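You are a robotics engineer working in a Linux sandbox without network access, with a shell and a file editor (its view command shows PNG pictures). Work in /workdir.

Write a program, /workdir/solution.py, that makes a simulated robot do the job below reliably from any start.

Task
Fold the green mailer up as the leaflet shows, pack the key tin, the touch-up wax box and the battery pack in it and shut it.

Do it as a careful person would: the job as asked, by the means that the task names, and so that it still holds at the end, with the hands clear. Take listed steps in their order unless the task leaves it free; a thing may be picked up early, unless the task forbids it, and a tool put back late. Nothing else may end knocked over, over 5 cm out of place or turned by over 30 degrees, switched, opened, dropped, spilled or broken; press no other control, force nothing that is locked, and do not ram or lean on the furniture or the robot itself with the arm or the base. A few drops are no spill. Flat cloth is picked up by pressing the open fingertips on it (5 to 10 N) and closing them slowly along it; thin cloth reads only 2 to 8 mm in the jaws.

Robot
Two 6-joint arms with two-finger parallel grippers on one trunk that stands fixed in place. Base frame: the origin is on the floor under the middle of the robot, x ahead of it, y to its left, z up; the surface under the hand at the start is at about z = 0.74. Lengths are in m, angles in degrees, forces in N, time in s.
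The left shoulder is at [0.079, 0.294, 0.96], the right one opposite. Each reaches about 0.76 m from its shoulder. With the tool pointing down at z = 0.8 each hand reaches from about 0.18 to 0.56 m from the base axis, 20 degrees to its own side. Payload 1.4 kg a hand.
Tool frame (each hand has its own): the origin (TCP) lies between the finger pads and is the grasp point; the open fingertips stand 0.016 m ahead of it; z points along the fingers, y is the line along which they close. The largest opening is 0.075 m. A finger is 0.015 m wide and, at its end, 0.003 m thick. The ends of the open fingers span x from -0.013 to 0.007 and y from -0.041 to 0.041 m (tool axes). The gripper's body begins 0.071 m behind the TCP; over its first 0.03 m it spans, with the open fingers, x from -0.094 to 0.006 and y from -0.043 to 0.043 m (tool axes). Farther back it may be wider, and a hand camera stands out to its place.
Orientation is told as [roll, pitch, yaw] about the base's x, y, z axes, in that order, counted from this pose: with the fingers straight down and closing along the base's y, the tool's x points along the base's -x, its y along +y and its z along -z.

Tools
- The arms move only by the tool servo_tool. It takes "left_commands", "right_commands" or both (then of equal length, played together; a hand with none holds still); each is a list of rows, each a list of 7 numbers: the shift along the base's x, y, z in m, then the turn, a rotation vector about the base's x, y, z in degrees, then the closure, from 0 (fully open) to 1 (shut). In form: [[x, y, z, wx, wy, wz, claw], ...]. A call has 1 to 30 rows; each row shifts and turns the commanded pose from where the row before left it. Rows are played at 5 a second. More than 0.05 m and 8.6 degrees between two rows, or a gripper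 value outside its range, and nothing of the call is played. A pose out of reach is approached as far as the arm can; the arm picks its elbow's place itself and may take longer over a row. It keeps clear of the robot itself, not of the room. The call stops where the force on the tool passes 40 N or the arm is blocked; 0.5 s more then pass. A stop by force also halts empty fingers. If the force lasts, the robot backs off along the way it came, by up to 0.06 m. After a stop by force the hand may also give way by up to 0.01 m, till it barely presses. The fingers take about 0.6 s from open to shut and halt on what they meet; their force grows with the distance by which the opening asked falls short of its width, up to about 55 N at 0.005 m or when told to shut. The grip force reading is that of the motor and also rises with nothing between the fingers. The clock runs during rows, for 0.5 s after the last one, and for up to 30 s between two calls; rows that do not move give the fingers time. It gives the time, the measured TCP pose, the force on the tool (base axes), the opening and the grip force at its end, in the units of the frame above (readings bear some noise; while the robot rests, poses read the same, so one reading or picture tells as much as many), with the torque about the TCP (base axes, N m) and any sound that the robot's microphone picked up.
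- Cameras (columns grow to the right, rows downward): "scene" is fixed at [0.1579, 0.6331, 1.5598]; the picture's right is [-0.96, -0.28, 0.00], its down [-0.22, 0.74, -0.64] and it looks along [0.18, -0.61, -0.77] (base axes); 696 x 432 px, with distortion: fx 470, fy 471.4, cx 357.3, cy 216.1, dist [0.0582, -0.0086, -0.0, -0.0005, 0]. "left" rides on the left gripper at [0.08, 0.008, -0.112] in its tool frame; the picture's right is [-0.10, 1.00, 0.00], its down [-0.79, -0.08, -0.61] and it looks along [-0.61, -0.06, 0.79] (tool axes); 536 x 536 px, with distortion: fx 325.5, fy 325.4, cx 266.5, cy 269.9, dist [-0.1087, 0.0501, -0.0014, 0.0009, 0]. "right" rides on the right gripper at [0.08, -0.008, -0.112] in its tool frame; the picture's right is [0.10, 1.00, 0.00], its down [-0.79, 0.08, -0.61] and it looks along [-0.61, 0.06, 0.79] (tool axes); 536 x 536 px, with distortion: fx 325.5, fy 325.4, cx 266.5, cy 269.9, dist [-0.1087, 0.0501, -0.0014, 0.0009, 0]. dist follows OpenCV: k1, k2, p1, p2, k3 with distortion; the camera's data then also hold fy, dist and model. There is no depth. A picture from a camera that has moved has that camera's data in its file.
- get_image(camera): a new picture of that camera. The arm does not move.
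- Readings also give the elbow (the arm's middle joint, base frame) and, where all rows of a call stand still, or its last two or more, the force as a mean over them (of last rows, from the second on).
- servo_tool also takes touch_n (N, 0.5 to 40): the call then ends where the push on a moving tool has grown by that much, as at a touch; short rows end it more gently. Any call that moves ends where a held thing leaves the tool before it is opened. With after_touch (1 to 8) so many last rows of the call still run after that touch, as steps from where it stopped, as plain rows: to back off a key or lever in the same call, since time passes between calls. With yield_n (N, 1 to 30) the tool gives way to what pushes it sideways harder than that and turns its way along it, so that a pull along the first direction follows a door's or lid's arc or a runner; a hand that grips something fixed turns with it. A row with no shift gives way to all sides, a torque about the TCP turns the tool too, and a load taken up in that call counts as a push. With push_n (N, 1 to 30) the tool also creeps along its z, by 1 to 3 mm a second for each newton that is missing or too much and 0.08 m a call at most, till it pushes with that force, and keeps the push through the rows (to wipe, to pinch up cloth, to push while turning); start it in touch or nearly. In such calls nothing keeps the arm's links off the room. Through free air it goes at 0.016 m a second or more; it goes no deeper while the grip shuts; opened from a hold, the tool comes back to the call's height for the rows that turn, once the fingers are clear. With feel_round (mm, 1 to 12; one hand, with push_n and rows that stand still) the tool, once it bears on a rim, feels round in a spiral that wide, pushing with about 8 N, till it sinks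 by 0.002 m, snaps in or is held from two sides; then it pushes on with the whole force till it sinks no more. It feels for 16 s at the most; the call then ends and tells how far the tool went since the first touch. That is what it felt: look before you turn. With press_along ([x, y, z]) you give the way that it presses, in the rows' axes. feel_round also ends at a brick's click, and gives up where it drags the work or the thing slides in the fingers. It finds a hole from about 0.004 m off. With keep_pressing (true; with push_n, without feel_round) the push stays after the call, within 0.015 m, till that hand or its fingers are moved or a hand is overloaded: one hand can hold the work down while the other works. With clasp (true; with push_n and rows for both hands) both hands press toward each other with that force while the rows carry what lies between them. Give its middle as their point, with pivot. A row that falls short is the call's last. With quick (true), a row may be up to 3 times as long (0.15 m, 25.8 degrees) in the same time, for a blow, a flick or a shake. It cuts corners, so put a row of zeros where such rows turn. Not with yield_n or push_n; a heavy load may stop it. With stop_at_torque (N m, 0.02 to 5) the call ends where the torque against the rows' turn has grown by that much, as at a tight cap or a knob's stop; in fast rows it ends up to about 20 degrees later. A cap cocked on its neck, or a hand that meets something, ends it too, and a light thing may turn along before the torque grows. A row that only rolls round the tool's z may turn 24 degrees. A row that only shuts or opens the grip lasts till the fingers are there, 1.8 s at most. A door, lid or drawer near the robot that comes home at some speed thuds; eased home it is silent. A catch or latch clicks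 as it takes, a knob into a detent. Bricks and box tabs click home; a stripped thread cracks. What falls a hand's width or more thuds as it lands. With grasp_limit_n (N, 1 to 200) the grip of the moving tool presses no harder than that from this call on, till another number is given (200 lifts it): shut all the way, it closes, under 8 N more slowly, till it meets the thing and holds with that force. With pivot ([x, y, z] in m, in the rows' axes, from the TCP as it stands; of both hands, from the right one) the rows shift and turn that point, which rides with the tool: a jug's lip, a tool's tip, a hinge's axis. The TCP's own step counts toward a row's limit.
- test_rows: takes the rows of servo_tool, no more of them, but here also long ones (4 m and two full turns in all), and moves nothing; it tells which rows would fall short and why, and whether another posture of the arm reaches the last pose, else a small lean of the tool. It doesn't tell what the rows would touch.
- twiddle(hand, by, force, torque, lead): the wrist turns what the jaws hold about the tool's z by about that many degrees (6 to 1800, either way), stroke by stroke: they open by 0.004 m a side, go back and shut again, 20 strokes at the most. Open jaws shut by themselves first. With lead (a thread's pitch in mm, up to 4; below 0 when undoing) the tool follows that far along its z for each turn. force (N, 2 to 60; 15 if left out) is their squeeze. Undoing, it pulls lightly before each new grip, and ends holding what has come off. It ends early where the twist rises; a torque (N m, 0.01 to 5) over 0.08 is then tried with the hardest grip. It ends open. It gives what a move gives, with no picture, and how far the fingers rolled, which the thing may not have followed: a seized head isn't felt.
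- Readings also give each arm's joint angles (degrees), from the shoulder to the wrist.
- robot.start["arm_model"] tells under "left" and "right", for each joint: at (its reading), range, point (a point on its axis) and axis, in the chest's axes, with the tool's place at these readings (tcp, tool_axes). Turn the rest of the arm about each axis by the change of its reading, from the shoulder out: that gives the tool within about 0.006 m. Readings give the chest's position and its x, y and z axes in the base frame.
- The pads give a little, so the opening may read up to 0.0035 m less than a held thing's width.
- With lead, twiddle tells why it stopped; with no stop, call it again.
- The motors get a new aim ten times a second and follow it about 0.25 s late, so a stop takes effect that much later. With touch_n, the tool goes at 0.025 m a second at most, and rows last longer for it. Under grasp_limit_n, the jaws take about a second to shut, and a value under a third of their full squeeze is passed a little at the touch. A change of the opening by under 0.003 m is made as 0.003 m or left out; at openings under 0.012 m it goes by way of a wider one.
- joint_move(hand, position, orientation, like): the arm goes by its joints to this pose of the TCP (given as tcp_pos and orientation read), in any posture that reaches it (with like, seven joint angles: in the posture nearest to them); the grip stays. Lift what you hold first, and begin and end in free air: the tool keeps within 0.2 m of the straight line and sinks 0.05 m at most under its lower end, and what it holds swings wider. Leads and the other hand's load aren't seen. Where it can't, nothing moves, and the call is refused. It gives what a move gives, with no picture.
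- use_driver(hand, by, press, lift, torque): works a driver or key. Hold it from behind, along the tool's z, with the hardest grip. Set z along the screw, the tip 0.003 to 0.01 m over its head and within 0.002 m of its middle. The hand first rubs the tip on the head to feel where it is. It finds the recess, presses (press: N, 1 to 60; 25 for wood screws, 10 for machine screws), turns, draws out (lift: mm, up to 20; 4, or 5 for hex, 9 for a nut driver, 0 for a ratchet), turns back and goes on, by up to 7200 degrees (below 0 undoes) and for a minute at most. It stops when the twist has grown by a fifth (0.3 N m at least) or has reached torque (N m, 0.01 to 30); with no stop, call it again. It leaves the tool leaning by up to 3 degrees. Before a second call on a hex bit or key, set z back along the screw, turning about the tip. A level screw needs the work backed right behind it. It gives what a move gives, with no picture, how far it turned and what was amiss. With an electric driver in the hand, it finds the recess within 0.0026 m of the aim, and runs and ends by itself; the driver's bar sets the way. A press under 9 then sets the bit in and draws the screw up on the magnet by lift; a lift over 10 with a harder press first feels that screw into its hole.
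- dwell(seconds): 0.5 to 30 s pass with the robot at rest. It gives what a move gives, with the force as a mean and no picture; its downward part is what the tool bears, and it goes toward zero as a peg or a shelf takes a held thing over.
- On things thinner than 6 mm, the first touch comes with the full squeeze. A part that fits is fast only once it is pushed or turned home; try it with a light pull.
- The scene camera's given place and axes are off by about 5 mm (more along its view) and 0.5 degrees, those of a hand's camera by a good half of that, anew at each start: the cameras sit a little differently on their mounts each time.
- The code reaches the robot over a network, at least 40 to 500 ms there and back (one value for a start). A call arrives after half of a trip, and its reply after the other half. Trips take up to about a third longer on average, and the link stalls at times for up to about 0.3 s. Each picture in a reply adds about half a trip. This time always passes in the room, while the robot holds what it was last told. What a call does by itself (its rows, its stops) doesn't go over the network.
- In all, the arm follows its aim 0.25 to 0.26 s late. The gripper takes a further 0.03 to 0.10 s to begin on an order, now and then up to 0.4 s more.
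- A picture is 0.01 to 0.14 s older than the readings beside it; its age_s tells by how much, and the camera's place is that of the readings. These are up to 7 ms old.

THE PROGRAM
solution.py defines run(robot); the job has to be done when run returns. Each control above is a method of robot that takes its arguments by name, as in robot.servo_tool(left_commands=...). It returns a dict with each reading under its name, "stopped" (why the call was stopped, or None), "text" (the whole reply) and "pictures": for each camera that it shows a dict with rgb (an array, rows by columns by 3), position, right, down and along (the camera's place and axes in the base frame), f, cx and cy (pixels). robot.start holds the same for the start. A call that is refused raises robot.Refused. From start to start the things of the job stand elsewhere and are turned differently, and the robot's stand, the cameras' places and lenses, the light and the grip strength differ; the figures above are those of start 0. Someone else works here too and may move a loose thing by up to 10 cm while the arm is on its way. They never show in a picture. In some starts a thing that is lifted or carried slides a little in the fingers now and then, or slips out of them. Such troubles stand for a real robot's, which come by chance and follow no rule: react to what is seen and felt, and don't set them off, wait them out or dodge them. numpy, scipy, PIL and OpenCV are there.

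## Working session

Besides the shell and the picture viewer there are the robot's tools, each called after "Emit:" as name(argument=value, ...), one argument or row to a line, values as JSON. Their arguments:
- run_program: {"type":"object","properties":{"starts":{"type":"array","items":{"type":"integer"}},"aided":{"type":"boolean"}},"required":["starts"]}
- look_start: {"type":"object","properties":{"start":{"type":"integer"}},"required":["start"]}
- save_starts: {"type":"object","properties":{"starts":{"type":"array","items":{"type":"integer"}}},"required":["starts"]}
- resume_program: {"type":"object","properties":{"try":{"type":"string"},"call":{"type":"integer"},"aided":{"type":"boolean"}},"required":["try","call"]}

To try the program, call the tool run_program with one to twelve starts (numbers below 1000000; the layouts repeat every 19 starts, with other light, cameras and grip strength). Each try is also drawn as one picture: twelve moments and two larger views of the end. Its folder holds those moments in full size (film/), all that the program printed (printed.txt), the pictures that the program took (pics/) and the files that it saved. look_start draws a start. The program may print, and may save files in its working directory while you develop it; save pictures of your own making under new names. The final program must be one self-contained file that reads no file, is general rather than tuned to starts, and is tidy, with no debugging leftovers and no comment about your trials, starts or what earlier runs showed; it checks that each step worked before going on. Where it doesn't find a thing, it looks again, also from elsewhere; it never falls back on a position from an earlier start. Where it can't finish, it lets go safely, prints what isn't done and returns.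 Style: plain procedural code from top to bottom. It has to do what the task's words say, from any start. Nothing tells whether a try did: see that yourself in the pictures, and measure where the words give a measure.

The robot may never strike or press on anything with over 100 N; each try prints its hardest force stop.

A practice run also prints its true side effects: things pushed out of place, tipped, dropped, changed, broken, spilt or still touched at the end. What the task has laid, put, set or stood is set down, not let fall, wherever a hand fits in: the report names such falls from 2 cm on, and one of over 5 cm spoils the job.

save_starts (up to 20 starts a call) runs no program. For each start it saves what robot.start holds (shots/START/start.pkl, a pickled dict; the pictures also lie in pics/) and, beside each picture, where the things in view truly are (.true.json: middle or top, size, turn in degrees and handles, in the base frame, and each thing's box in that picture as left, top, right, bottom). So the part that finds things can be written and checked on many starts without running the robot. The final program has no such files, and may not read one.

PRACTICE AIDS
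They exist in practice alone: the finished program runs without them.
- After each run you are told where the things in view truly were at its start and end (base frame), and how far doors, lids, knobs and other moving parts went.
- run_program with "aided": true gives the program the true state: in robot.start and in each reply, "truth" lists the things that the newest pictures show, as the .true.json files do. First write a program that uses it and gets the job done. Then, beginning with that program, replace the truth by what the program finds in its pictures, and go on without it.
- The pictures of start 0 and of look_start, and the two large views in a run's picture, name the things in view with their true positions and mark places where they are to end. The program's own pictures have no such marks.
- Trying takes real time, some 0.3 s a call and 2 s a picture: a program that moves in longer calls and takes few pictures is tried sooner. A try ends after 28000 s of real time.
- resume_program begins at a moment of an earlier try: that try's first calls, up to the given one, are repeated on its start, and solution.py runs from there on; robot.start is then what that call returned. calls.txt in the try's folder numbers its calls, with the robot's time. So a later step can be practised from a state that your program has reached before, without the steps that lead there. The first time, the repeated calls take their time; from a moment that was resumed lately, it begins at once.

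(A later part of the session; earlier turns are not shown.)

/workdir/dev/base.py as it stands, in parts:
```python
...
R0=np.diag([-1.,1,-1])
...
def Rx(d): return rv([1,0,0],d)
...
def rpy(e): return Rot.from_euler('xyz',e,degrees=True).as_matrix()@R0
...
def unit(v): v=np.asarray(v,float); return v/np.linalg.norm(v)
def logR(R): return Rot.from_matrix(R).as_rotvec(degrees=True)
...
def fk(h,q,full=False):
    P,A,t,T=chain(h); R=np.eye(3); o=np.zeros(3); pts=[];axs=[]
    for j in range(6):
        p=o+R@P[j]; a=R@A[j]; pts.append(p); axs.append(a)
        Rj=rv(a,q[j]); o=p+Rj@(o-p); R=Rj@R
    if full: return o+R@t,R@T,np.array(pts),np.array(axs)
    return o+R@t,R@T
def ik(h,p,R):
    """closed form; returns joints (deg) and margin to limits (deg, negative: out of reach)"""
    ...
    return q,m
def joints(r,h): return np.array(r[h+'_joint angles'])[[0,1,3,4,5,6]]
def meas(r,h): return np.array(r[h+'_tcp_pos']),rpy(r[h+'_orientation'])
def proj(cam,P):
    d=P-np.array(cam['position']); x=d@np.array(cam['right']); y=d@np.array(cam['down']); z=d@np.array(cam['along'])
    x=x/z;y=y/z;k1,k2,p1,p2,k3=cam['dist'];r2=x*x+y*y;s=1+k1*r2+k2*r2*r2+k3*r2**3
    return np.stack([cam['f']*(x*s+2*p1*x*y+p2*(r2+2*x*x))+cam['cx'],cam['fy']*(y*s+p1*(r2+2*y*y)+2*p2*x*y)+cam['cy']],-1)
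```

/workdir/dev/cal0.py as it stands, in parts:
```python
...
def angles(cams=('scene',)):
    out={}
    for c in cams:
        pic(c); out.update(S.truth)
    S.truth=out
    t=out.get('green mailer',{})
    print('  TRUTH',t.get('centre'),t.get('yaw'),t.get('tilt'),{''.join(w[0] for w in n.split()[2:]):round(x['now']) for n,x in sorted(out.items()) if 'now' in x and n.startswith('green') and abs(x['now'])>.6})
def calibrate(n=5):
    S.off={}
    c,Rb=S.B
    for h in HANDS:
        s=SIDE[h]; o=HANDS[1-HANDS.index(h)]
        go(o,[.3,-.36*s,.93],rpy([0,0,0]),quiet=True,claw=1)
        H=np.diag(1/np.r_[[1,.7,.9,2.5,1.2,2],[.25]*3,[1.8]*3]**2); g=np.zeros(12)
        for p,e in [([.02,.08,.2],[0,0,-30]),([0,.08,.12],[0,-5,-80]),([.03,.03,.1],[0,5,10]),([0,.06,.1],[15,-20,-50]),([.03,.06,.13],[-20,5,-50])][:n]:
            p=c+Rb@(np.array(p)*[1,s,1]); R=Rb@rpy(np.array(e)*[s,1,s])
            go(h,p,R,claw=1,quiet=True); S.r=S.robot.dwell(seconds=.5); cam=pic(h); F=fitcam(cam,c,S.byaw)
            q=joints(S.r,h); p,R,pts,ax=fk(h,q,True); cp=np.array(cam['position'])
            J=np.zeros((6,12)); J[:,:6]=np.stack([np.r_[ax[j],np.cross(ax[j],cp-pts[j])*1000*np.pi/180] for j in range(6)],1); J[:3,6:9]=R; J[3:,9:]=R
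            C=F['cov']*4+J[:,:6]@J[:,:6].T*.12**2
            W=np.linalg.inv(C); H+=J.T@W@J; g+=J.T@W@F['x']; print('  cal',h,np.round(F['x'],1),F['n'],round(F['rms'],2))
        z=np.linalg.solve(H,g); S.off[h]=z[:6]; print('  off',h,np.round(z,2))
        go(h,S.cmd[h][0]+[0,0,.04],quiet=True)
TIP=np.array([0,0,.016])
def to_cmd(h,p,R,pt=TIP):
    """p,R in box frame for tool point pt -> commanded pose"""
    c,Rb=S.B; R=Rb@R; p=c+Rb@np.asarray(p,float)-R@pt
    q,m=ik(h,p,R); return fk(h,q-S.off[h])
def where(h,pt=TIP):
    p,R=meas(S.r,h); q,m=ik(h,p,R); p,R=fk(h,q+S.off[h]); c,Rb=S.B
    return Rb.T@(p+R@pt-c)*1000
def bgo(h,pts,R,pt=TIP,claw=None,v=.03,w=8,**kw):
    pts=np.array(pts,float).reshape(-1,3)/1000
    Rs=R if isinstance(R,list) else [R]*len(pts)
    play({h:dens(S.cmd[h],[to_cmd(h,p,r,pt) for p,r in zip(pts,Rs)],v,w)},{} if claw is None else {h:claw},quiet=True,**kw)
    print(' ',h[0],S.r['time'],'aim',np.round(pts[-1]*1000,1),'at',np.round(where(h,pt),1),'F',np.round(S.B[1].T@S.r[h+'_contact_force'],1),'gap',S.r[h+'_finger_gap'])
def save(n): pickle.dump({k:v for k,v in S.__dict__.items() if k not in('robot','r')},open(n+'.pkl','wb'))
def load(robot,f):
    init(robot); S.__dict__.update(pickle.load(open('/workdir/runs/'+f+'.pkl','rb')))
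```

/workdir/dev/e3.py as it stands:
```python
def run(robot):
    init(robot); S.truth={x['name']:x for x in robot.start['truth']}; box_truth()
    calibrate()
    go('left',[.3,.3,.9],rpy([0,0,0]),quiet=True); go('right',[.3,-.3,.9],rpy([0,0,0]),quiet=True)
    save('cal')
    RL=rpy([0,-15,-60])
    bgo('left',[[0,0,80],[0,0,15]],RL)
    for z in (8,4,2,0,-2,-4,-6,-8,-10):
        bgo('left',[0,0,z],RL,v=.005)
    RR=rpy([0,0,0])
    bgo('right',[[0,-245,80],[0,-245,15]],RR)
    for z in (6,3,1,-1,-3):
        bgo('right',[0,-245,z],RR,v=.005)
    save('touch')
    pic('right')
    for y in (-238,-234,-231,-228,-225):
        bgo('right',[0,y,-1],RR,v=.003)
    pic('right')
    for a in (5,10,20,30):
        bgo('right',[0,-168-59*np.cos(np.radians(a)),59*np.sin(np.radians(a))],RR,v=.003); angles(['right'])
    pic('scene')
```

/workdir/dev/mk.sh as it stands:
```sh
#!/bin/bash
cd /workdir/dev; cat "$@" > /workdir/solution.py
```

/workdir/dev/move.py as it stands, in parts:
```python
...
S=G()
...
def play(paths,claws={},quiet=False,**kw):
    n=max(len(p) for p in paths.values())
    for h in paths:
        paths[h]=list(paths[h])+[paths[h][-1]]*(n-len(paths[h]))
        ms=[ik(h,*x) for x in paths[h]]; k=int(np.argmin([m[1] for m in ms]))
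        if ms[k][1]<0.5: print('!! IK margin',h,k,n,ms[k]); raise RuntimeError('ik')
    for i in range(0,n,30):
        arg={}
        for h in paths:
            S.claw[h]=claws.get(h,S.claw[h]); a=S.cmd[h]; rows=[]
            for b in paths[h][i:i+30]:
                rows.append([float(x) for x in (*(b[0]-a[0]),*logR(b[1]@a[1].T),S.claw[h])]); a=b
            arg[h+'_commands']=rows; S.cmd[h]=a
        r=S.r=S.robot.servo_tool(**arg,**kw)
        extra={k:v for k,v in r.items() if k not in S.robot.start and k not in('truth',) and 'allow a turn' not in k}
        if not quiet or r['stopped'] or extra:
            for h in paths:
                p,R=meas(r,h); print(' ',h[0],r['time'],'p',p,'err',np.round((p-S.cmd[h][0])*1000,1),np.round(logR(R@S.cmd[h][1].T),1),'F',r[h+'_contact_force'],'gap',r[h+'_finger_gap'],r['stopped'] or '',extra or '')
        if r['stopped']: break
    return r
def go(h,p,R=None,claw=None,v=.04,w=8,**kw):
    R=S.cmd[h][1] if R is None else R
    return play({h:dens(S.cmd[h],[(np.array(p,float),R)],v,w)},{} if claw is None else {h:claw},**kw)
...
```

Emit:
run_program(
  starts=[8],
  aided=true,
)

```text
start 8: the program crashed; ended at 20 s after 18 calls; force stops 0; side effects: none; picture: runs/005_start8/film.png
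truly, at the start (base frame, m): green mailer middle [0.35, 0.072, 0.741], turned -79.0 degrees; key tin middle [0.437, 0.3, 0.748], turned 98.0 degrees; green mailer inside top [0.354, 0.073, 0.743], turned -79.0 degrees; touch-up wax box middle [0.473, -0.161, 0.748], turned 15.0 degrees; battery pack middle [0.489, -0.242, 0.749], turned 154.0 degrees; green mailer left outer wall middle [0.325, 0.199, 0.741], turned to -0.0 degrees (shut 90.0, open 0.0); green mailer left front ear middle [0.239, 0.173, 0.741], turned to -0.0 degrees (shut 90.0, open 0.0); green mailer left wall top middle [0.318, 0.233, 0.741], turned to 0.0 degrees (shut 90.0, open 0.0); green mailer front wall middle [0.262, 0.054, 0.741], turned to 0.0 degrees (shut 90.0, open 0.0); green mailer left inner wall middle [0.311, 0.267, 0.741], turned to 0.0 degrees (shut 90.0, open 0.0); green mailer left back ear middle [0.414, 0.208, 0.741], turned to 0.0 degrees (shut 90.0, open 0.0); green mailer back wall middle [0.439, 0.09, 0.741], turned to -0.0 degrees (shut 90.0, open 0.0); green mailer left lid wing middle [0.505, 0.215, 0.741], turned to 0.0 degrees (shut 90.0, open 0.0); green mailer right front ear middle [0.286, -0.065, 0.741], turned to -0.0 degrees (shut 90.0, open 0.0); green mailer right outer wall middle [0.376, -0.056, 0.741], turned to -0.0 degrees (shut 90.0, open 0.0); green mailer lid middle [0.526, 0.107, 0.741], turned to -0.0 degrees (shut 90.0, open 0.0)
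truly, at the end (base frame, m): green mailer middle [0.35, 0.072, 0.741], turned -79.0 degrees; key tin middle [0.437, 0.3, 0.748], turned 98.0 degrees; green mailer inside top [0.354, 0.073, 0.743], turned -79.0 degrees; touch-up wax box middle [0.473, -0.161, 0.748], turned 15.0 degrees; battery pack middle [0.489, -0.242, 0.749], turned 154.0 degrees; green mailer left inner wall middle [0.311, 0.267, 0.741], turned to 0.0 degrees (shut 90.0, open 0.0); green mailer left wall top middle [0.318, 0.233, 0.741], turned to 0.0 degrees (shut 90.0, open 0.0); green mailer left outer wall middle [0.325, 0.199, 0.741], turned to -0.0 degrees (shut 90.0, open 0.0); pressure gauge middle [0.253, 0.545, 0.762], turned -90.0 degrees; hammer arrester middle [0.32, 0.564, 0.779], turned -90.0 degrees; green mailer left back ear middle [0.414, 0.208, 0.741], turned to 0.0 degrees (shut 90.0, open 0.0); green mailer left front ear middle [0.239, 0.173, 0.741], turned to -0.0 degrees (shut 90.0, open 0.0); hammer arrester middle [0.32, 0.622, 0.779], turned -90.0 degrees; green mailer right inner wall middle [0.389, -0.123, 0.741], turned to 0.0 degrees (shut 90.0, open 0.0); green mailer left lid wing middle [0.505, 0.215, 0.741], turned to 0.0 degrees (shut 90.0, open 0.0); sealing ring middle [0.253, 0.622, 0.744], turned 90.0 degrees
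truly, parts that move: green mailer left outer wall turns from 90 (shut) to 0 (open) degrees: -0 at the start, -0 to -0 on the way, -0 at the end; green mailer left front ear turns from 90 (shut) to 0 (open) degrees: -0 at the start, -0 to -0 on the way, -0 at the end; green mailer left wall top turns from 90 (shut) to 0 (open) degrees: 0 at the start, 0 to 0 on the way, 0 at the end; green mailer front wall turns from 90 (shut) to 0 (open) degrees: 0 at the start, 0 to 0 on the way, 0 at the end; green mailer left inner wall turns from 90 (shut) to 0 (open) degrees: 0 at the start, 0 to 0 on the way, 0 at the end; green mailer left back ear turns from 90 (shut) to 0 (open) degrees: 0 at the start, 0 to 0 on the way, 0 at the end; green mailer back wall turns from 90 (shut) to 0 (open) degrees: -0 at the start, -0 to -0 on the way, -0 at the end; green mailer left lid wing turns from 90 (shut) to 0 (open) degrees: 0 at the start, 0 to 0 on the way, 0 at the end
  cal left [ 2.5  1.5 -0.8  3.3 -1.5  2. ] 256 0.4
  cal left [ 2.8  1.2 -0.6  3.3  1.8  2.1] 178 0.41
  cal left [ 2.6  1.5 -1.1  4.5 -1.6 -1.2] 136 0.63
  cal left [ 3.1  1.1 -0.2  4.4  3.2 -0.6] 168 0.34
  cal left [ 2.3  1.3 -0.9  4.6 -2.   3.9] 173 0.36
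  off left [-0.23  1.65 -2.02  2.6   1.48 -0.93 -0.17  0.25  0.12 -1.15 -2.65  1.15]
!! IK margin right 9 10 (array([42.3265, 59.3738, 24.4987, 96.1275, 90.    ,  1.3265]), np.float64(-8.127536786493778))
Traceback (most recent call last):
  File "solution.py", line 208, in run
    calibrate()
    ~~~~~~~~~^^
  File "solution.py", line 183, in calibrate
    go(h,p,R,claw=1,quiet=True); S.r=S.robot.dwell(seconds=.5); cam=pic(h); F=fitcam(cam,c,S.byaw)
    ~~^^^^^^^^^^^^^^^^^^^^^^^^^
  File "solution.py", line 92, in go
    return play({h:dens(S.cmd[h],[(np.array(p,float),R)],v,w)},{} if claw is None else {h:claw},**kw)
  File "solution.py", line 75, in play
    if ms[k][1]<0.5: print('!! IK margin',h,k,n,ms[k]); raise RuntimeError('ik')
                                                        ^^^^^^^^^^^^^^^^^^^^^^^^
RuntimeError: ik
```

```bash
cd /workdir/dev && sed -i 's/(\[.02,.08,.2\],\[0,0,-30\])/([.02,.08,.17],[0,-5,-30])/' cal0.py && ./mk.sh base.py move.py flat.py cal0.py e3.py
```

```text
(no output)
```

Emit:
run_program(
  starts=[3],
  aided=true,
)

```text
start 3: the program crashed; ended at 45 s after 33 calls; force stops 0; side effects: none; picture: runs/006_start3/film.png
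truly, at the start (base frame, m): green mailer middle [0.325, -0.006, 0.741], turned -79.0 degrees; key tin middle [0.537, 0.262, 0.748], turned -125.0 degrees; green mailer inside top [0.329, -0.005, 0.743], turned -79.0 degrees; touch-up wax box middle [0.478, -0.2, 0.748], turned 99.0 degrees; battery pack middle [0.559, -0.153, 0.749], turned -157.0 degrees; green mailer left back ear middle [0.39, 0.13, 0.741], turned to 0.0 degrees (shut 90.0, open 0.0); green mailer left wall top middle [0.294, 0.156, 0.741], turned to 0.0 degrees (shut 90.0, open 0.0); green mailer left inner wall middle [0.287, 0.19, 0.741], turned to 0.0 degrees (shut 90.0, open 0.0); green mailer left outer wall middle [0.3, 0.122, 0.741], turned to -0.0 degrees (shut 90.0, open 0.0); green mailer left lid wing middle [0.481, 0.136, 0.741], turned to 0.0 degrees (shut 90.0, open 0.0); green mailer left front ear middle [0.215, 0.096, 0.741], turned to -0.0 degrees (shut 90.0, open 0.0); green mailer back wall middle [0.414, 0.011, 0.741], turned to -0.0 degrees (shut 90.0, open 0.0); green mailer lid middle [0.501, 0.028, 0.741], turned to -0.0 degrees (shut 90.0, open 0.0); green mailer front wall middle [0.236, -0.023, 0.741], turned to 0.0 degrees (shut 90.0, open 0.0); green mailer tuck flap middle [0.585, 0.044, 0.741], turned to -0.0 degrees (shut 90.0, open 0.0); green mailer right back ear middle [0.435, -0.108, 0.741], turned to 0.0 degrees (shut 90.0, open 0.0)
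truly, at the end (base frame, m): green mailer middle [0.325, -0.006, 0.741], turned -79.0 degrees; key tin middle [0.537, 0.262, 0.748], turned -125.0 degrees; green mailer inside top [0.329, -0.005, 0.743], turned -79.0 degrees; touch-up wax box middle [0.478, -0.2, 0.748], turned 99.0 degrees; battery pack middle [0.559, -0.153, 0.749], turned -157.0 degrees; green mailer right outer wall middle [0.349, -0.133, 0.741], turned to -0.0 degrees (shut 90.0, open 0.0); green mailer right back ear middle [0.435, -0.108, 0.741], turned to 0.0 degrees (shut 90.0, open 0.0); green mailer back wall middle [0.414, 0.011, 0.741], turned to -0.0 degrees (shut 90.0, open 0.0); green mailer right wall top middle [0.356, -0.168, 0.741], turned to 0.0 degrees (shut 90.0, open 0.0); green mailer right front ear middle [0.26, -0.142, 0.741], turned to -0.0 degrees (shut 90.0, open 0.0); green mailer front wall middle [0.236, -0.023, 0.741], turned to 0.0 degrees (shut 90.0, open 0.0); green mailer right inner wall middle [0.362, -0.201, 0.741], turned to 0.0 degrees (shut 90.0, open 0.0); green mailer right lid wing middle [0.523, -0.08, 0.741], turned to 0.0 degrees (shut 90.0, open 0.0); green mailer lid middle [0.501, 0.028, 0.741], turned to -0.0 degrees (shut 90.0, open 0.0); green mailer left back ear middle [0.39, 0.13, 0.741], turned to 0.0 degrees (shut 90.0, open 0.0); green mailer left outer wall middle [0.3, 0.122, 0.741], turned to -0.0 degrees (shut 90.0, open 0.0)
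truly, parts that move: green mailer left back ear turns from 90 (shut) to 0 (open) degrees: 0 at the start, 0 to 0 on the way, 0 at the end; green mailer left wall top turns from 90 (shut) to 0 (open) degrees: 0 at the start, 0 to 0 on the way, 0 at the end; green mailer left inner wall turns from 90 (shut) to 0 (open) degrees: 0 at the start, 0 to 0 on the way, 0 at the end; green mailer left outer wall turns from 90 (shut) to 0 (open) degrees: -0 at the start, -0 to -0 on the way, -0 at the end; green mailer left lid wing turns from 90 (shut) to 0 (open) degrees: 0 at the start, 0 to 0 on the way, 0 at the end; green mailer left front ear turns from 90 (shut) to 0 (open) degrees: -0 at the start, -0 to -0 on the way, -0 at the end; green mailer back wall turns from 90 (shut) to 0 (open) degrees: -0 at the start, -0 to -0 on the way, -0 at the end; green mailer lid turns from 90 (shut) to 0 (open) degrees: -0 at the start, -0 to -0 on the way, -0 at the end
  cal left [-1.6 -2.5 -0.2 -6.5 -5.  -5.3] 229 0.55
  cal left [-1.9 -2.3 -0.1 -6.7 -4.3 -5.2] 179 0.66
  cal left [-1.5 -2.7 -0.5 -6.6 -1.9 -4.3] 133 0.41
  cal left [-1.7 -1.9 -0.3 -5.8 -5.3 -4.3] 189 0.54
  cal left [-1.6 -3.   0.  -6.4 -4.1 -7.3] 190 0.62
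  off left [ 0.98 -1.48  2.14 -3.22  0.11  0.73 -0.16 -0.49  0.02  0.98 -0.55  1.54]
  cal right [-1.5  0.8  0.7  4.7 -2.   4.3] 234 0.45
  cal right [-1.7  0.9  0.8  6.2 -1.5  3.6] 173 0.48
  cal right [-1.6  0.7  1.1  4.9 -1.7  3. ] 145 0.49
  cal right [-2.   0.8  0.6  5.3 -3.7  3.5] 183 0.36
  cal right [-1.3  0.7  0.9  7.2  0.   4. ] 167 0.41
  off right [-0.38  1.12 -1.3   1.69  0.81 -1.25 -0.1   0.13 -0.01 -2.21  0.03 -2.89]
!! IK margin right 0 1 (array([ 34.4929,  53.0082,  47.3599,  93.201 ,  74.3646, -27.4965]), np.float64(-5.200962141271745))
Traceback (most recent call last):
  File "solution.py", line 208, in run
    calibrate()
    ~~~~~~~~~^^
  File "solution.py", line 189, in calibrate
    go(h,S.cmd[h][0]+[0,0,.04],quiet=True)
    ~~^^^^^^^^^^^^^^^^^^^^^^^^^^^^^^^^^^^^
  File "solution.py", line 92, in go
    return play({h:dens(S.cmd[h],[(np.array(p,float),R)],v,w)},{} if claw is None else {h:claw},**kw)
  File "solution.py", line 75, in play
    if ms[k][1]<0.5: print('!! IK margin',h,k,n,ms[k]); raise RuntimeError('ik')
                                                        ^^^^^^^^^^^^^^^^^^^^^^^^
RuntimeError: ik
```

```bash
cd /workdir/dev && cat >> move.py <<'E'
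def jpath(h,a,b,v=.04,w=8):
    qa,qb=ik(h,*a)[0],ik(h,*b)[0]
    fine=[fk(h,qa+(qb-qa)*t) for t in np.linspace(0,1,9)]
    n=int(max(8*max(np.linalg.norm(x[0]-y[0])/v,np.linalg.norm(logR(x[1]@y[1].T))/w) for x,y in zip(fine,fine[1:])))+1
    return [fk(h,qa+(qb-qa)*k/n) for k in range(1,n+1)]
def jgo(h,p,R,claw=None,**kw):
    return play({h:jpath(h,S.cmd[h],(np.array(p,float),R))},{} if claw is None else {h:claw},quiet=True,**kw)
E
python3 - <<'E'
s=open('/workdir/dev/cal0.py').read()
s=s.replace("        go(h,S.cmd[h][0]+[0,0,.04],quiet=True)\n","").replace("go(o,[.3,-.36*s,.93],rpy([0,0,0]),quiet=True,claw=1)","jgo(o,[.3,-.36*s,.93],rpy([0,0,0]),claw=1)").replace("go(h,p,R,claw=1,quiet=True); S.r","jgo(h,p,R,claw=1); S.r")
open('/workdir/dev/cal0.py','w').write(s)
s=open('/workdir/dev/e3.py').read()
s=s.replace("go('left',[.3,.3,.9],rpy([0,0,0]),quiet=True); go('right',[.3,-.3,.9],rpy([0,0,0]),quiet=True)","jgo('right',[.3,-.3,.9],rpy([0,0,0]));jgo('left',[.3,.3,.9],rpy([0,0,0]))")
open('/workdir/dev/e3.py','w').write(s)
E
cat > dry.py <<'E'
"""dry run of solution.py: kinematics only"""
import sys,pickle,json,os,runpy,io,contextlib,numpy as np
n=int(sys.argv[1]) if len(sys.argv)>1 else 3
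os.makedirs('/tmp/dry',exist_ok=True); os.chdir('/tmp/dry')
M=runpy.run_path('/workdir/solution.py'); g=M['run'].__globals__; S=g['S']
st=pickle.load(open(f'/workdir/shots/{n}/start.pkl','rb'))
T={}
for c in ['scene','left','right']:
    for t in json.load(open(f'/workdir/shots/{n}/pics/000_{c}.true.json'))['things']: T[t['name']]=t
st['truth']=list(T.values())
class F:
    start=st; t=0; calls=0
    def rep(s):
        r=dict(st); r['time']=round(s.t,1); s.calls+=1; r['truth']=[]
        for h in('left','right'):
            p,R=S.cmd[h]; q=g['ik'](h,p,R)[0]
            r[h+'_tcp_pos']=list(p); r[h+'_orientation']=list(g['to_rpy'](R)); r[h+'_joint angles']=list(np.insert(q,2,0))
        return r
    def servo_tool(s,**k):
        for h in('left','right'):
            rows=k.get(h+'_commands')
            if rows:
                a=np.array(rows); assert len(a)<=30 and np.linalg.norm(a[:,:3],axis=1).max()<.05 and np.linalg.norm(a[:,3:6],axis=1).max()<8.6; n=len(a)
        s.t+=n*.2+.7; return s.rep()
    def dwell(s,seconds): s.t+=seconds; return s.rep()
    def get_image(s,camera): return s.rep()
if 'calibrate' in g: g['calibrate']=lambda *a,**k:setattr(S,'off',{h:np.zeros(6) for h in('left','right')})
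f=F(); buf=io.StringIO()
try:
    with contextlib.redirect_stdout(buf): M['run'](f)
    print('dry ok',f.t,f.calls); print(''.join(l+'\n' for l in buf.getvalue().splitlines() if '!!' in l),end='')
except Exception as e:
    import traceback
    print('\n'.join(buf.getvalue().splitlines()[-4:])); tb=traceback.extract_tb(e.__traceback__); print(repr(e),[(x.lineno,x.line[:110]) for x in tb if x.filename.endswith('solution.py')][:2])
E
./mk.sh base.py move.py flat.py cal0.py e3.py; python3 dry.py 3
```

```text
dry ok 32.5 34
```

Emit:
run_program(
  starts=[3],
  aided=true,
)

```text
start 3: the program ran to its end; ended at 81 s after 66 calls; force stops 0; side effects: kit box is still touched; picture: runs/007_start3/film.png
truly, at the start (base frame, m): green mailer middle [0.325, -0.006, 0.741], turned -79.0 degrees; key tin middle [0.537, 0.262, 0.748], turned -125.0 degrees; green mailer inside top [0.329, -0.005, 0.743], turned -79.0 degrees; touch-up wax box middle [0.478, -0.2, 0.748], turned 99.0 degrees; battery pack middle [0.559, -0.153, 0.749], turned -157.0 degrees; green mailer left back ear middle [0.39, 0.13, 0.741], turned to 0.0 degrees (shut 90.0, open 0.0); green mailer left wall top middle [0.294, 0.156, 0.741], turned to 0.0 degrees (shut 90.0, open 0.0); green mailer left inner wall middle [0.287, 0.19, 0.741], turned to 0.0 degrees (shut 90.0, open 0.0); green mailer left outer wall middle [0.3, 0.122, 0.741], turned to -0.0 degrees (shut 90.0, open 0.0); green mailer left lid wing middle [0.481, 0.136, 0.741], turned to 0.0 degrees (shut 90.0, open 0.0); green mailer left front ear middle [0.215, 0.096, 0.741], turned to -0.0 degrees (shut 90.0, open 0.0); green mailer back wall middle [0.414, 0.011, 0.741], turned to -0.0 degrees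 (shut 90.0, open 0.0); green mailer lid middle [0.501, 0.028, 0.741], turned to -0.0 degrees (shut 90.0, open 0.0); green mailer front wall middle [0.236, -0.023, 0.741], turned to 0.0 degrees (shut 90.0, open 0.0); green mailer tuck flap middle [0.585, 0.044, 0.741], turned to -0.0 degrees (shut 90.0, open 0.0); green mailer right back ear middle [0.435, -0.108, 0.741], turned to 0.0 degrees (shut 90.0, open 0.0)
truly, at the end (base frame, m): green mailer middle [0.325, -0.006, 0.741], turned -79.0 degrees; key tin middle [0.537, 0.262, 0.748], turned -125.0 degrees; green mailer inside top [0.329, -0.005, 0.743], turned -79.0 degrees; touch-up wax box middle [0.478, -0.2, 0.748], turned 99.0 degrees; battery pack middle [0.559, -0.153, 0.749], turned -157.0 degrees; green mailer right inner wall middle [0.362, -0.201, 0.743], turned to 1.1 degrees (shut 90.0, open 0.0); green mailer right wall top middle [0.356, -0.168, 0.742], turned to 1.0 degrees (shut 90.0, open 0.0); green mailer front wall middle [0.236, -0.023, 0.741], turned to 0.0 degrees (shut 90.0, open 0.0); green mailer back wall middle [0.414, 0.011, 0.741], turned to 0.0 degrees (shut 90.0, open 0.0); green mailer right outer wall middle [0.349, -0.134, 0.741], turned to 0.0 degrees (shut 90.0, open 0.0); green mailer left outer wall middle [0.301, 0.122, 0.741], turned to 0.0 degrees (shut 90.0, open 0.0); green mailer right back ear middle [0.435, -0.108, 0.742], turned to 0.0 degrees (shut 90.0, open 0.0); green mailer right front ear middle [0.26, -0.142, 0.742], turned to 0.0 degrees (shut 90.0, open 0.0); green mailer left front ear middle [0.215, 0.096, 0.742], turned to 0.0 degrees (shut 90.0, open 0.0); green mailer left back ear middle [0.39, 0.13, 0.742], turned to 0.0 degrees (shut 90.0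, open 0.0); green mailer left wall top middle [0.294, 0.156, 0.742], turned to -0.0 degrees (shut 90.0, open 0.0)
truly, parts that move: green mailer left back ear turns from 90 (shut) to 0 (open) degrees: 0 at the start, 0 to 0 on the way, 0 at the end; green mailer left wall top turns from 90 (shut) to 0 (open) degrees: 0 at the start, 0 to 0 on the way, -0 at the end; green mailer left inner wall turns from 90 (shut) to 0 (open) degrees: 0 at the start, 0 to 0 on the way, -0 at the end; green mailer left outer wall turns from 90 (shut) to 0 (open) degrees: -0 at the start, -0 to -0 on the way, 0 at the end; green mailer left lid wing turns from 90 (shut) to 0 (open) degrees: 0 at the start, 0 to 0 on the way, 0 at the end; green mailer left front ear turns from 90 (shut) to 0 (open) degrees: -0 at the start, -0 to -0 on the way, 0 at the end; green mailer back wall turns from 90 (shut) to 0 (open) degrees: -0 at the start, -0 to -0 on the way, 0 at the end; green mailer lid turns from 90 (shut) to 0 (open) degrees: -0 at the start, -0 to -0 on the way, -0 at the end
[-1.6  0.7  1.1  4.9 -1.8  3.4] 145 0.41
  cal right [-2.   0.8  0.6  5.7 -3.5  3. ] 184 0.38
  cal right [-1.3  0.7  0.8  7.7 -0.9  3.8] 169 0.37
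  off right [-0.38  1.24 -1.5   1.8   0.76 -1.25 -0.07  0.1  -0.01 -1.76 -0.05 -2.87]
  l 51.1 aim [ 0.  0. 15.] at [ 1.6 -1.6 15.2] F [-2.4  4.   1.6] gap 0.0
  l 52.4 aim [0. 0. 8.] at [ 1.  -0.6  9. ] F [ 0.4 -0.8  0.9] gap 0.0
  l 53.3 aim [0. 0. 4.] at [ 1.5 -0.1  6.8] F [-0.5 -2.4  5.7] gap 0.0
  l 54.2 aim [0. 0. 2.] at [ 0.4 -0.6  6.1] F [-1.6  1.4  9.3] gap 0.0
  l 55.2 aim [0. 0. 0.] at [ 0.2 -0.5  5.7] F [ 0.1  0.8 14.1] gap 0.0
  l 56.1 aim [ 0.  0. -2.] at [-0.  -0.2  5.3] F [-1.1  2.  17.9] gap 0.0
  l 57.0 aim [ 0.  0. -4.] at [0.5 0.3 5. ] F [-1.9  3.7 22. ] gap 0.0
  l 58.0 aim [ 0.  0. -6.] at [0.1 0.  4.4] F [-1.3  2.2 25.9] gap 0.0
  l 58.9 aim [ 0.  0. -8.] at [-0.1  0.9  3.4] F [-1.7  2.7 30.6] gap 0.0
  l 59.9 aim [  0.   0. -10.] at [-0.4  1.7  1.7] F [-2.4  2.3 30.4] gap 0.0
  r 62.0 aim [   0. -245.   15.] at [  -1.5 -245.8   16.5] F [-1.9 -0.4  2. ] gap 0.0
  r 63.1 aim [   0. -245.    6.] at [  -0.8 -245.9    7.3] F [-2.1  0.   2.4] gap 0.0
  r 64.0 aim [   0. -245.    3.] at [  -0.7 -246.2    4.6] F [-0.2  0.2  1.9] gap 0.0
  r 64.9 aim [   0. -245.    1.] at [  -0.8 -245.8    1.7] F [-2.8 -0.1  1.2] gap 0.0
  r 65.9 aim [   0. -245.   -1.] at [  -0.5 -245.6    0.3] F [-2.8  0.6  0.7] gap 0.0
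  r 66.8 aim [   0. -245.   -3.] at [  -0.2 -245.7   -2.1] F [-3.9 -0.5  3.4] gap 0.0
  r 68.5 aim [   0. -238.   -1.] at [   0.9 -238.4   -1.3] F [-0.2 -1.   0.8] gap 0.0
  r 69.6 aim [   0. -234.   -1.] at [   1.  -235.1   -1.3] F [-1.5 -0.6  0.1] gap 0.0
  r 70.7 aim [   0. -231.   -1.] at [   0.9 -233.2   -1.6] F [ 3.7 -1.3 -0.6] gap 0.0
  r 71.8 aim [   0. -228.   -1.] at [   0.9 -232.7   -1.9] F [ 3.7 -3.1 -0.2] gap 0.0
  r 73.0 aim [   0. -225.   -1.] at [   1.2 -232.5   -1.5] F [ 4.4 -3.6  0.7] gap 0.0
  r 74.7 aim [   0.  -226.8    5.1] at [   0.9 -232.6    3.6] F [ 0.3 -0.9 -3.4] gap 0.0
  TRUTH [0.325, -0.006, 0.741] -79.0 0 {'row': 2}
  r 76.2 aim [   0.  -226.1   10.2] at [   0.9 -232.     7.6] F [ 2.6 -2.4 -2.1] gap 0.0
  TRUTH [0.325, -0.006, 0.741] -79.0 0 {'riw': 1, 'row': 3, 'rwt': 1}
  r 78.0 aim [   0.  -223.4   20.2] at [  -0.5 -226.5   19.4] F [ 0.3 -0.9 -2.6] gap 0.0
  TRUTH [0.325, -0.006, 0.741] -79.0 0 {'riw': 1, 'rwt': 1}
  r 79.9 aim [   0.  -219.1   29.5] at [   0.6 -221.    27.5] F [ 0.3 -0.5 -2.5] gap 0.0
  TRUTH [0.325, -0.006, 0.741] -79.0 0 {'riw': 1, 'rwt': 1}
```

```bash
cd /workdir/dev && cat > sheet.py <<'E'
import sys,glob
from PIL import Image,ImageDraw
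def sheet(run,sel=None,cols=3,crop=None,scale=1,out='/workdir/v/a.png'):
    d=glob.glob(f'/workdir/runs/{int(run):03d}_*')[0] if str(run).isdigit() else '/workdir/runs/'+run
    fs=sorted(glob.glob(d+'/pics/*.png'),key=lambda f:int(f.split('/')[-1].split('_')[0]))
    if sel: fs=sel(fs)
    ims=[]
    for f in fs:
        im=Image.open(f).convert('RGB')
        if 'scene' not in f:
            im=im.rotate(180); im=im.crop(crop or (0,104,536,536))
        im=im.point(lambda v:int(255*(v/255)**.75))
        if scale!=1: im=im.resize((int(im.width*scale),int(im.height*scale)),Image.LANCZOS)
        ImageDraw.Draw(im).text((3,3),f.split('/')[-1],fill=(255,255,0)); ims.append(im)
    rows=[ims[i:i+cols] for i in range(0,len(ims),cols)]
    W=Image.new('RGB',(max(sum(i.width for i in r) for r in rows),sum(max(i.height for i in r) for r in rows))); y=0
    for r in rows:
        x=0
        for i in r: W.paste(i,(x,y)); x+=i.width
        y+=max(i.height for i in r)
    W.save(out); print([f.split('/')[-1] for f in fs])
if __name__=='__main__':
    a=sys.argv; sheet(a[1],eval('lambda f:'+a[2]) if len(a)>2 else None,int(a[3]) if len(a)>3 else 3,scale=float(a[4]) if len(a)>4 else 1)
E
python3 sheet.py 7 'f[-7:-4]+f[-1:]' 2; grep -n "" ../runs/007_start3/calls.txt | sed -n '30,36p' | tr '\n' ' '
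```

```text
['061_right.png', '068_right.png', '071_right.png', '079_scene.png']
30:30 42.2 s servo_tool 31:31 43.5 s dwell 32:32 43.7 s get_image 33:33 46.4 s servo_tool 34:34 47.6 s servo_tool 35:35 51.1 s servo_tool 36:36 52.4 s servo_tool 
```

View /workdir/v/a.png

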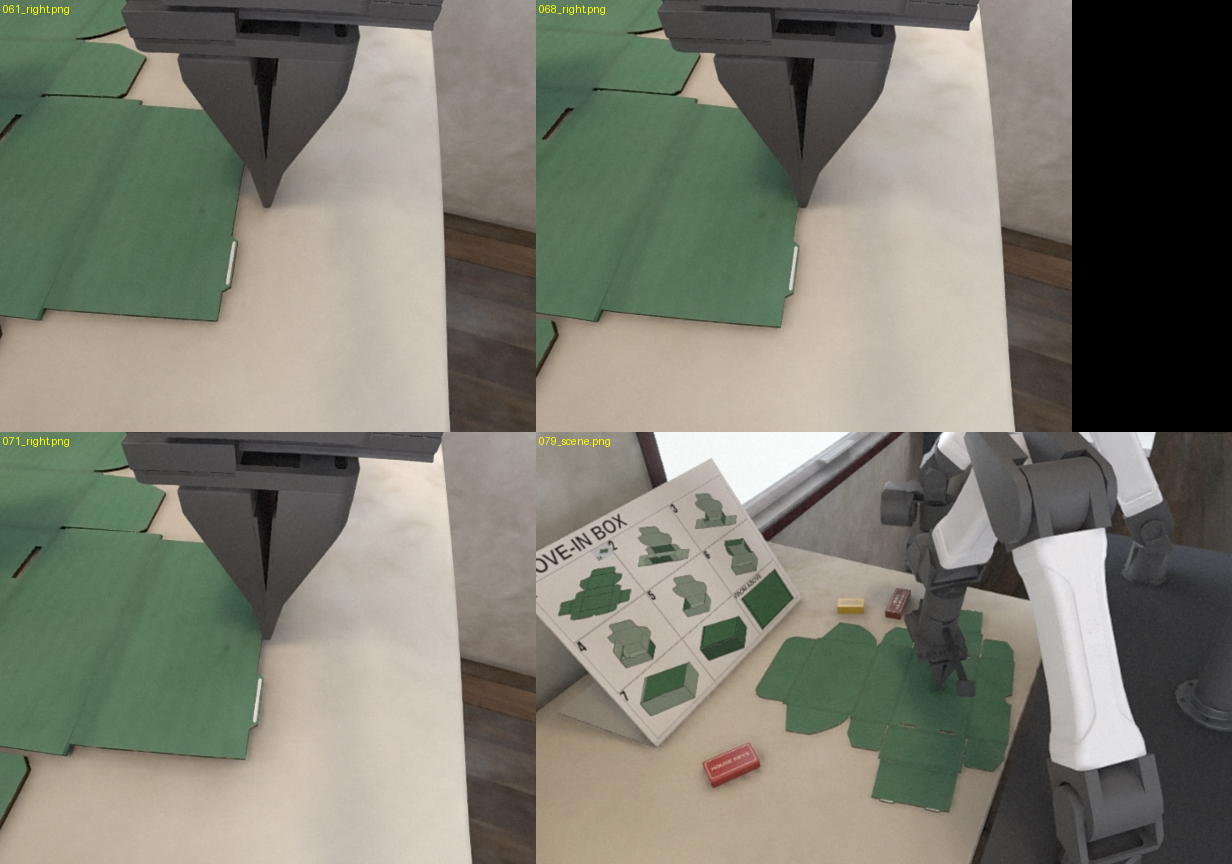

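```bash
cd /workdir/dev && cat >> cal0.py <<'E'
def bj(h,p,R,pt=TIP,claw=None):
    jgo(h,*to_cmd(h,np.array(p)/1000,R,pt),claw=claw)
def level(h,xy,R,surf,pt=TIP,depth=5):
    """press on the surface; returns the model height at which the tip just touches, less the surface's height"""
    bgo(h,[*xy,surf+10],R,pt); z=surf-2
    for k in range(4):
        bgo(h,[*xy,z],R,pt,v=.004); w=where(h,pt)[2]
        if w-z>3: break
        z-=3
    return w+(w-z-1)*.2-surf
def tool(z,y):
    z=unit(z); y=np.array(y,float); y=unit(y-z*(y@z)); return np.stack([np.cross(y,z),y,z],1)
E
cat > e4.py <<'E'
def run(robot):
    load(robot,'007_start3/cal')
    RL=Rx(-30)@R0
    bj('left',[-85,-20,60],RL); dl=level('left',[-85,-20],RL,3); bgo('left',[-85,-20,3+dl-8],RL,v=.004)
    RR=Rx(25)@R0; pt=np.array([0,.002,.016])
    bj('right',[-85,-165,60],RR,pt); dr=level('right',[-85,-165],RR,0,pt); print(dl,dr)
    bgo('right',[[-85,-165,dr-.5],[-85,-145,dr-.5]],RR,pt,v=.004); w=where('right',pt); dy=w[1]+150
    arc=lambda a,r:[-85,-95-r*np.cos(np.radians(a))+dy,r*np.sin(np.radians(a))+dr]
    for a0,a1 in ((0,10),(10,20),(20,40)):
        bgo('right',[arc(a,51) for a in np.arange(a0+5,a1+1,5)],RR,pt); angles(['right'])
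    bgo('right',arc(40,70),RR,pt); angles(['right'])
    S.dl,S.dr,S.dy=dl,dr,dy
    save('a')
E
./mk.sh base.py move.py flat.py cal0.py e4.py; python3 dry.py 3
```

```text
dry ok 22.200000000000003 22
```

Emit:
resume_program(
  try="007_start3",
  call=34,
  aided=true,
)

```text
start 3: the program ran to its end; ended at 68 s after 17 calls; force stops 0; side effects: none; picture: runs/008_start3/film.png
truly, at the start (base frame, m): green mailer middle [0.325, -0.006, 0.741], turned -79.0 degrees; key tin middle [0.537, 0.262, 0.748], turned -125.0 degrees; green mailer inside top [0.329, -0.005, 0.743], turned -79.0 degrees; touch-up wax box middle [0.478, -0.2, 0.748], turned 99.0 degrees; battery pack middle [0.559, -0.153, 0.749], turned -157.0 degrees; green mailer left back ear middle [0.39, 0.13, 0.741], turned to 0.0 degrees (shut 90.0, open 0.0); green mailer left wall top middle [0.294, 0.156, 0.741], turned to 0.0 degrees (shut 90.0, open 0.0); green mailer left inner wall middle [0.287, 0.19, 0.741], turned to 0.0 degrees (shut 90.0, open 0.0); green mailer left outer wall middle [0.3, 0.122, 0.741], turned to -0.0 degrees (shut 90.0, open 0.0); green mailer left lid wing middle [0.481, 0.136, 0.741], turned to 0.0 degrees (shut 90.0, open 0.0); green mailer left front ear middle [0.215, 0.096, 0.741], turned to -0.0 degrees (shut 90.0, open 0.0); green mailer back wall middle [0.414, 0.011, 0.741], turned to -0.0 degrees (shut 90.0, open 0.0); green mailer lid middle [0.501, 0.028, 0.741], turned to -0.0 degrees (shut 90.0, open 0.0); green mailer front wall middle [0.236, -0.023, 0.741], turned to 0.0 degrees (shut 90.0, open 0.0); green mailer tuck flap middle [0.585, 0.044, 0.741], turned to -0.0 degrees (shut 90.0, open 0.0); green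 mailer right back ear middle [0.435, -0.108, 0.741], turned to 0.0 degrees (shut 90.0, open 0.0)
truly, at the end (base frame, m): green mailer middle [0.325, -0.006, 0.741], turned -79.0 degrees; key tin middle [0.537, 0.262, 0.748], turned -125.0 degrees; green mailer inside top [0.329, -0.005, 0.743], turned -79.0 degrees; touch-up wax box middle [0.478, -0.2, 0.748], turned 99.0 degrees; battery pack middle [0.559, -0.153, 0.749], turned -157.0 degrees; green mailer front wall middle [0.236, -0.023, 0.741], turned to 0.0 degrees (shut 90.0, open 0.0); green mailer right front ear middle [0.26, -0.142, 0.741], turned to -0.0 degrees (shut 90.0, open 0.0); green mailer right wall top middle [0.356, -0.168, 0.741], turned to 0.0 degrees (shut 90.0, open 0.0); green mailer right inner wall middle [0.362, -0.201, 0.741], turned to 0.0 degrees (shut 90.0, open 0.0); green mailer right outer wall middle [0.349, -0.133, 0.741], turned to -0.0 degrees (shut 90.0, open 0.0); green mailer left front ear middle [0.215, 0.096, 0.741], turned to -0.0 degrees (shut 90.0, open 0.0); green mailer left outer wall middle [0.3, 0.122, 0.741], turned to -0.0 degrees (shut 90.0, open 0.0); green mailer back wall middle [0.414, 0.011, 0.741], turned to -0.0 degrees (shut 90.0, open 0.0); green mailer right back ear middle [0.435, -0.108, 0.741], turned to 0.0 degrees (shut 90.0, open 0.0); green mailer left wall top middle [0.294, 0.156, 0.741], turned to 0.0 degrees (shut 90.0, open 0.0); green mailer left back ear middle [0.39, 0.13, 0.741], turned to 0.0 degrees (shut 90.0, open 0.0)
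truly, parts that move: green mailer left back ear turns from 90 (shut) to 0 (open) degrees: 0 at the start, 0 to 0 on the way, 0 at the end; green mailer left wall top turns from 90 (shut) to 0 (open) degrees: 0 at the start, 0 to 0 on the way, 0 at the end; green mailer left inner wall turns from 90 (shut) to 0 (open) degrees: 0 at the start, 0 to 0 on the way, 0 at the end; green mailer left outer wall turns from 90 (shut) to 0 (open) degrees: -0 at the start, -0 to -0 on the way, -0 at the end; green mailer left lid wing turns from 90 (shut) to 0 (open) degrees: 0 at the start, 0 to 0 on the way, 0 at the end; green mailer left front ear turns from 90 (shut) to 0 (open) degrees: -0 at the start, -0 to -0 on the way, -0 at the end; green mailer back wall turns from 90 (shut) to 0 (open) degrees: -0 at the start, -0 to -0 on the way, -0 at the end; green mailer lid turns from 90 (shut) to 0 (open) degrees: -0 at the start, -0 to -0 on the way, -0 at the end
  l 51.4 p [ 0.2507 -0.0271  0.7741] err [ 2.4  2.4 12.8] [ 0.3 -0.1  0.1] F [-0.9, -0.1, 1.2] gap 0.0  {'left hand out of reach, approached as far as the arm can': "row 2 (row 2: the arm would meet the robot's body; short by 0.013 m and 0.0 degrees)"}
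  l 51.4 aim [-85. -20.  13.] at [-82.1 -18.1  25.4] F [-0.9  0.1  1.2] gap 0.0
  l 52.7 p [ 0.2502 -0.0276  0.7732] err [ 1.9  1.8 24.3] [ 0.3 -0.1  0. ] F [0.3, 0.3, 1.8] gap 0.0  {'left hand out of reach, approached as far as the arm can': "row 3 (row 3: the arm would meet the robot's body; short by 0.003 m and 0.0 degrees)"}
  l 52.7 aim [-85. -20.   1.] at [-82.7 -18.5  24.5] F [0.4 0.2 1.8] gap 0.0
  l 54.7 aim [-85. -20.  21.] at [-84.2 -20.1  43.2] F [ 0.2  1.  -2.9] gap 0.0
  r 57.4 aim [ -85. -165.   10.] at [ -84.5 -164.7    9.7] F [ 0.2 -0.4  3. ] gap 0.0
  r 58.7 aim [ -85. -165.   -2.] at [ -85.  -164.2    0.2] F [-2.6 -2.7 10.7] gap 0.0
  r 59.6 aim [ -85. -165.   -5.] at [ -85.4 -164.2   -0.3] F [-0.5 -5.2 19. ] gap 0.0
25.979299635954142 0.38590485002032365
  r 61.8 aim [ -85.  -145.    -0.1] at [ -86.7 -161.7   -0.6] F [  0.9 -15.7  26.1] gap 0.0
  r 62.9 aim [ -85.  -157.     9.2] at [ -85.1 -158.8    7.6] F [-0.5 -0.8 -2.2] gap 0.0
  TRUTH [0.325, -0.006, 0.741] -79.0 0 {}
  r 64.4 aim [ -85.  -154.7   17.8] at [ -83.6 -156.7   16.5] F [ 1.1 -1.  -2.2] gap 0.0
  TRUTH [0.325, -0.006, 0.741] -79.0 0 {}
  r 66.3 aim [ -85.  -145.8   33.2] at [ -84.1 -147.4   31.2] F [ 2.  -0.4 -1.1] gap 0.0
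  TRUTH [0.325, -0.006, 0.741] -79.0 0 {}
  r 67.7 aim [ -85.  -160.4   45.4] at [ -85.1 -161.3   44. ] F [ 0.2  0.3 -3. ] gap 0.0
  TRUTH [0.325, -0.006, 0.741] -79.0 0 {}
```

```bash
cd /workdir/dev && cat > t.py <<'E'
from base import *
from PIL import Image
out=[]
for s in (2,7,8,16):
    st=pickle.load(open(f'/workdir/shots/{s}/start.pkl','rb')); c=st['pictures']['scene']
    im=(255*(c['rgb']/255.)**.5).astype(np.uint8).copy()
    for z,col in((.893,(255,0,0)),(.843,(0,255,0))):
        C=np.array([[.14,.4,z],[.14,-.4,z],[-.1,-.4,z],[-.1,.4,z],[.14,.4,z]]); P=np.vstack([np.linspace(a,b,20) for a,b in zip(C,C[1:])])
        cv2.polylines(im,[np.int32(proj(c,P)*16)],False,col,1,cv2.LINE_AA,4)
    out.append(im)
Image.fromarray(np.vstack([np.hstack(out[:2]),np.hstack(out[2:])])).save('../v/a.png')
E
python3 t.py
```

```text
(no output)
```

View /workdir/v/a.png

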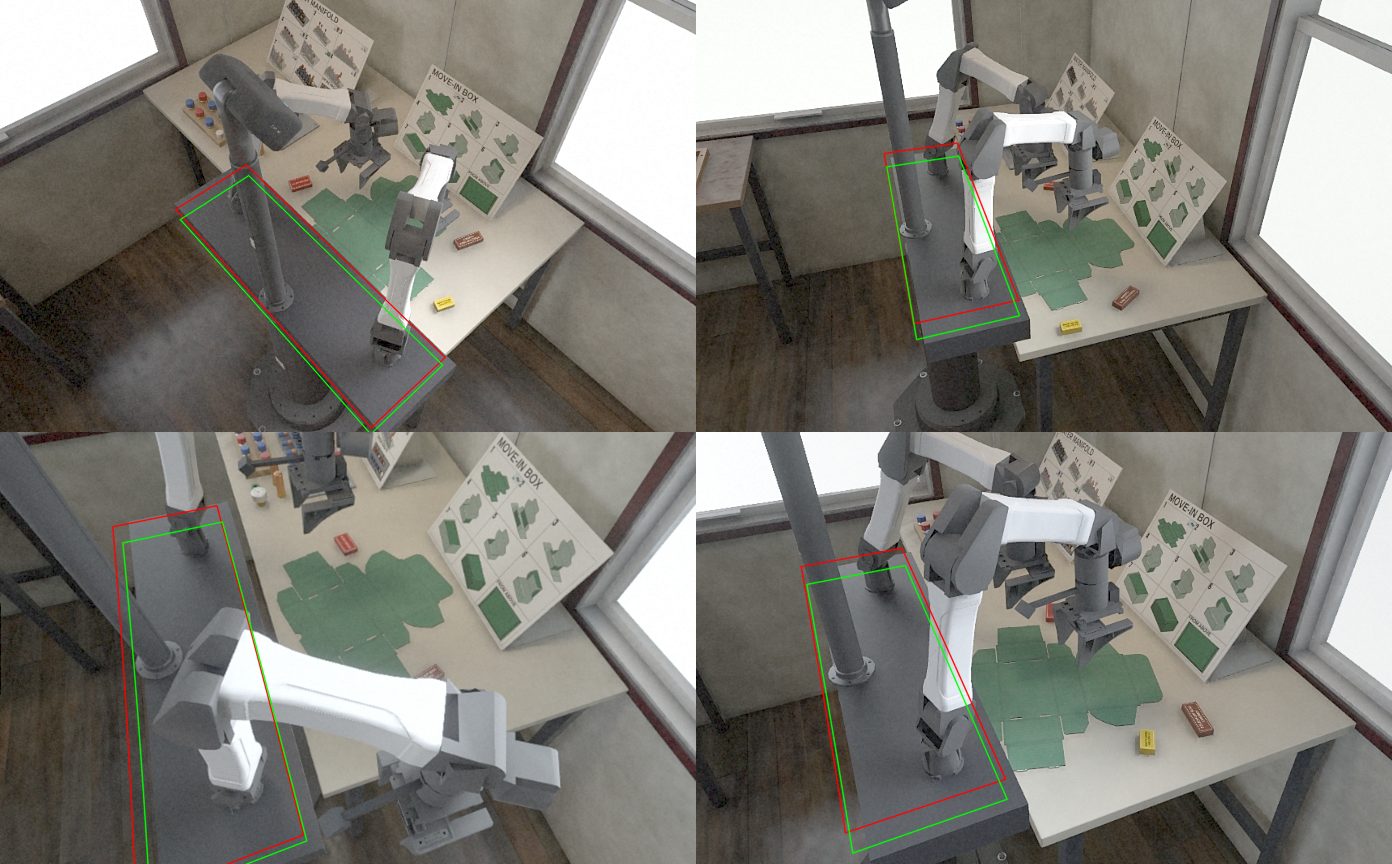

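```bash
cd /workdir/dev && cat > t.py <<'E'
from base import *
from scipy.optimize import least_squares
C={s:pickle.load(open(f'/workdir/shots/{s}/start.pkl','rb'))['pictures']['scene'] for s in(2,7,8,16)}
for obs in ([(7,1029-696,318),(16,1028-696,803-432),(2,455,363),(8,330,848-432)],[(7,1030-696,336),(16,1029-696,828-432)]):
    r=least_squares(lambda p:np.concatenate([proj(C[s],p)-[u,v] for s,u,v in obs[:3]]),[.15,-.4,.86]); print(r.x,r.fun)
E
python3 t.py
cat > e5.py <<'E'
def run(robot):
    load(robot,'007_start3/cal')
    def test(h,p,R):
        a=S.cmd[h]; r=robot.test_rows(**{h+'_commands':[[float(x) for x in (*(np.array(p)-a[0]),*logR(R@a[1].T),1)]]}); return r['text']
    for e,z in (([0,0,0],.76),([0,0,0],.745),([0,0,0],.80),([0,0,-90],.76),([0,-30,0],.76),([0,-50,0],.76),([0,0,-140],.76)):
        lo,hi=.1,.32
        for k in range(7):
            m=(lo+hi)/2; t=test('left',[m,.05,z],rpy(e))
            if 'short' in t: lo=m; why=t
            else: hi=m
        print(e,z,round(hi,3),why[34:90])
    jgo('right',[.35,-.06,.8],rpy([0,0,0]))
    for e in ([0,0,0],[0,0,-90],[-30,0,0]):
        lo,hi=-.05,.2
        for k in range(7):
            m=(lo+hi)/2; t=test('left',[.35,m,.8],rpy(e))
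            if 'short' in t: lo=m; why=t
            else: hi=m
        print(e,round(hi,3),why[34:90])
E
./mk.sh base.py move.py flat.py cal0.py e5.py
```

```text
[ 0.1661 -0.4191  0.843 ] [ 2.8631  0.3202 -2.0075 -0.3306  0.2175  0.3533]
[ 0.1573 -0.4479  0.8178] [ 1.9198 -0.5378 -1.2716  0.4383]
```

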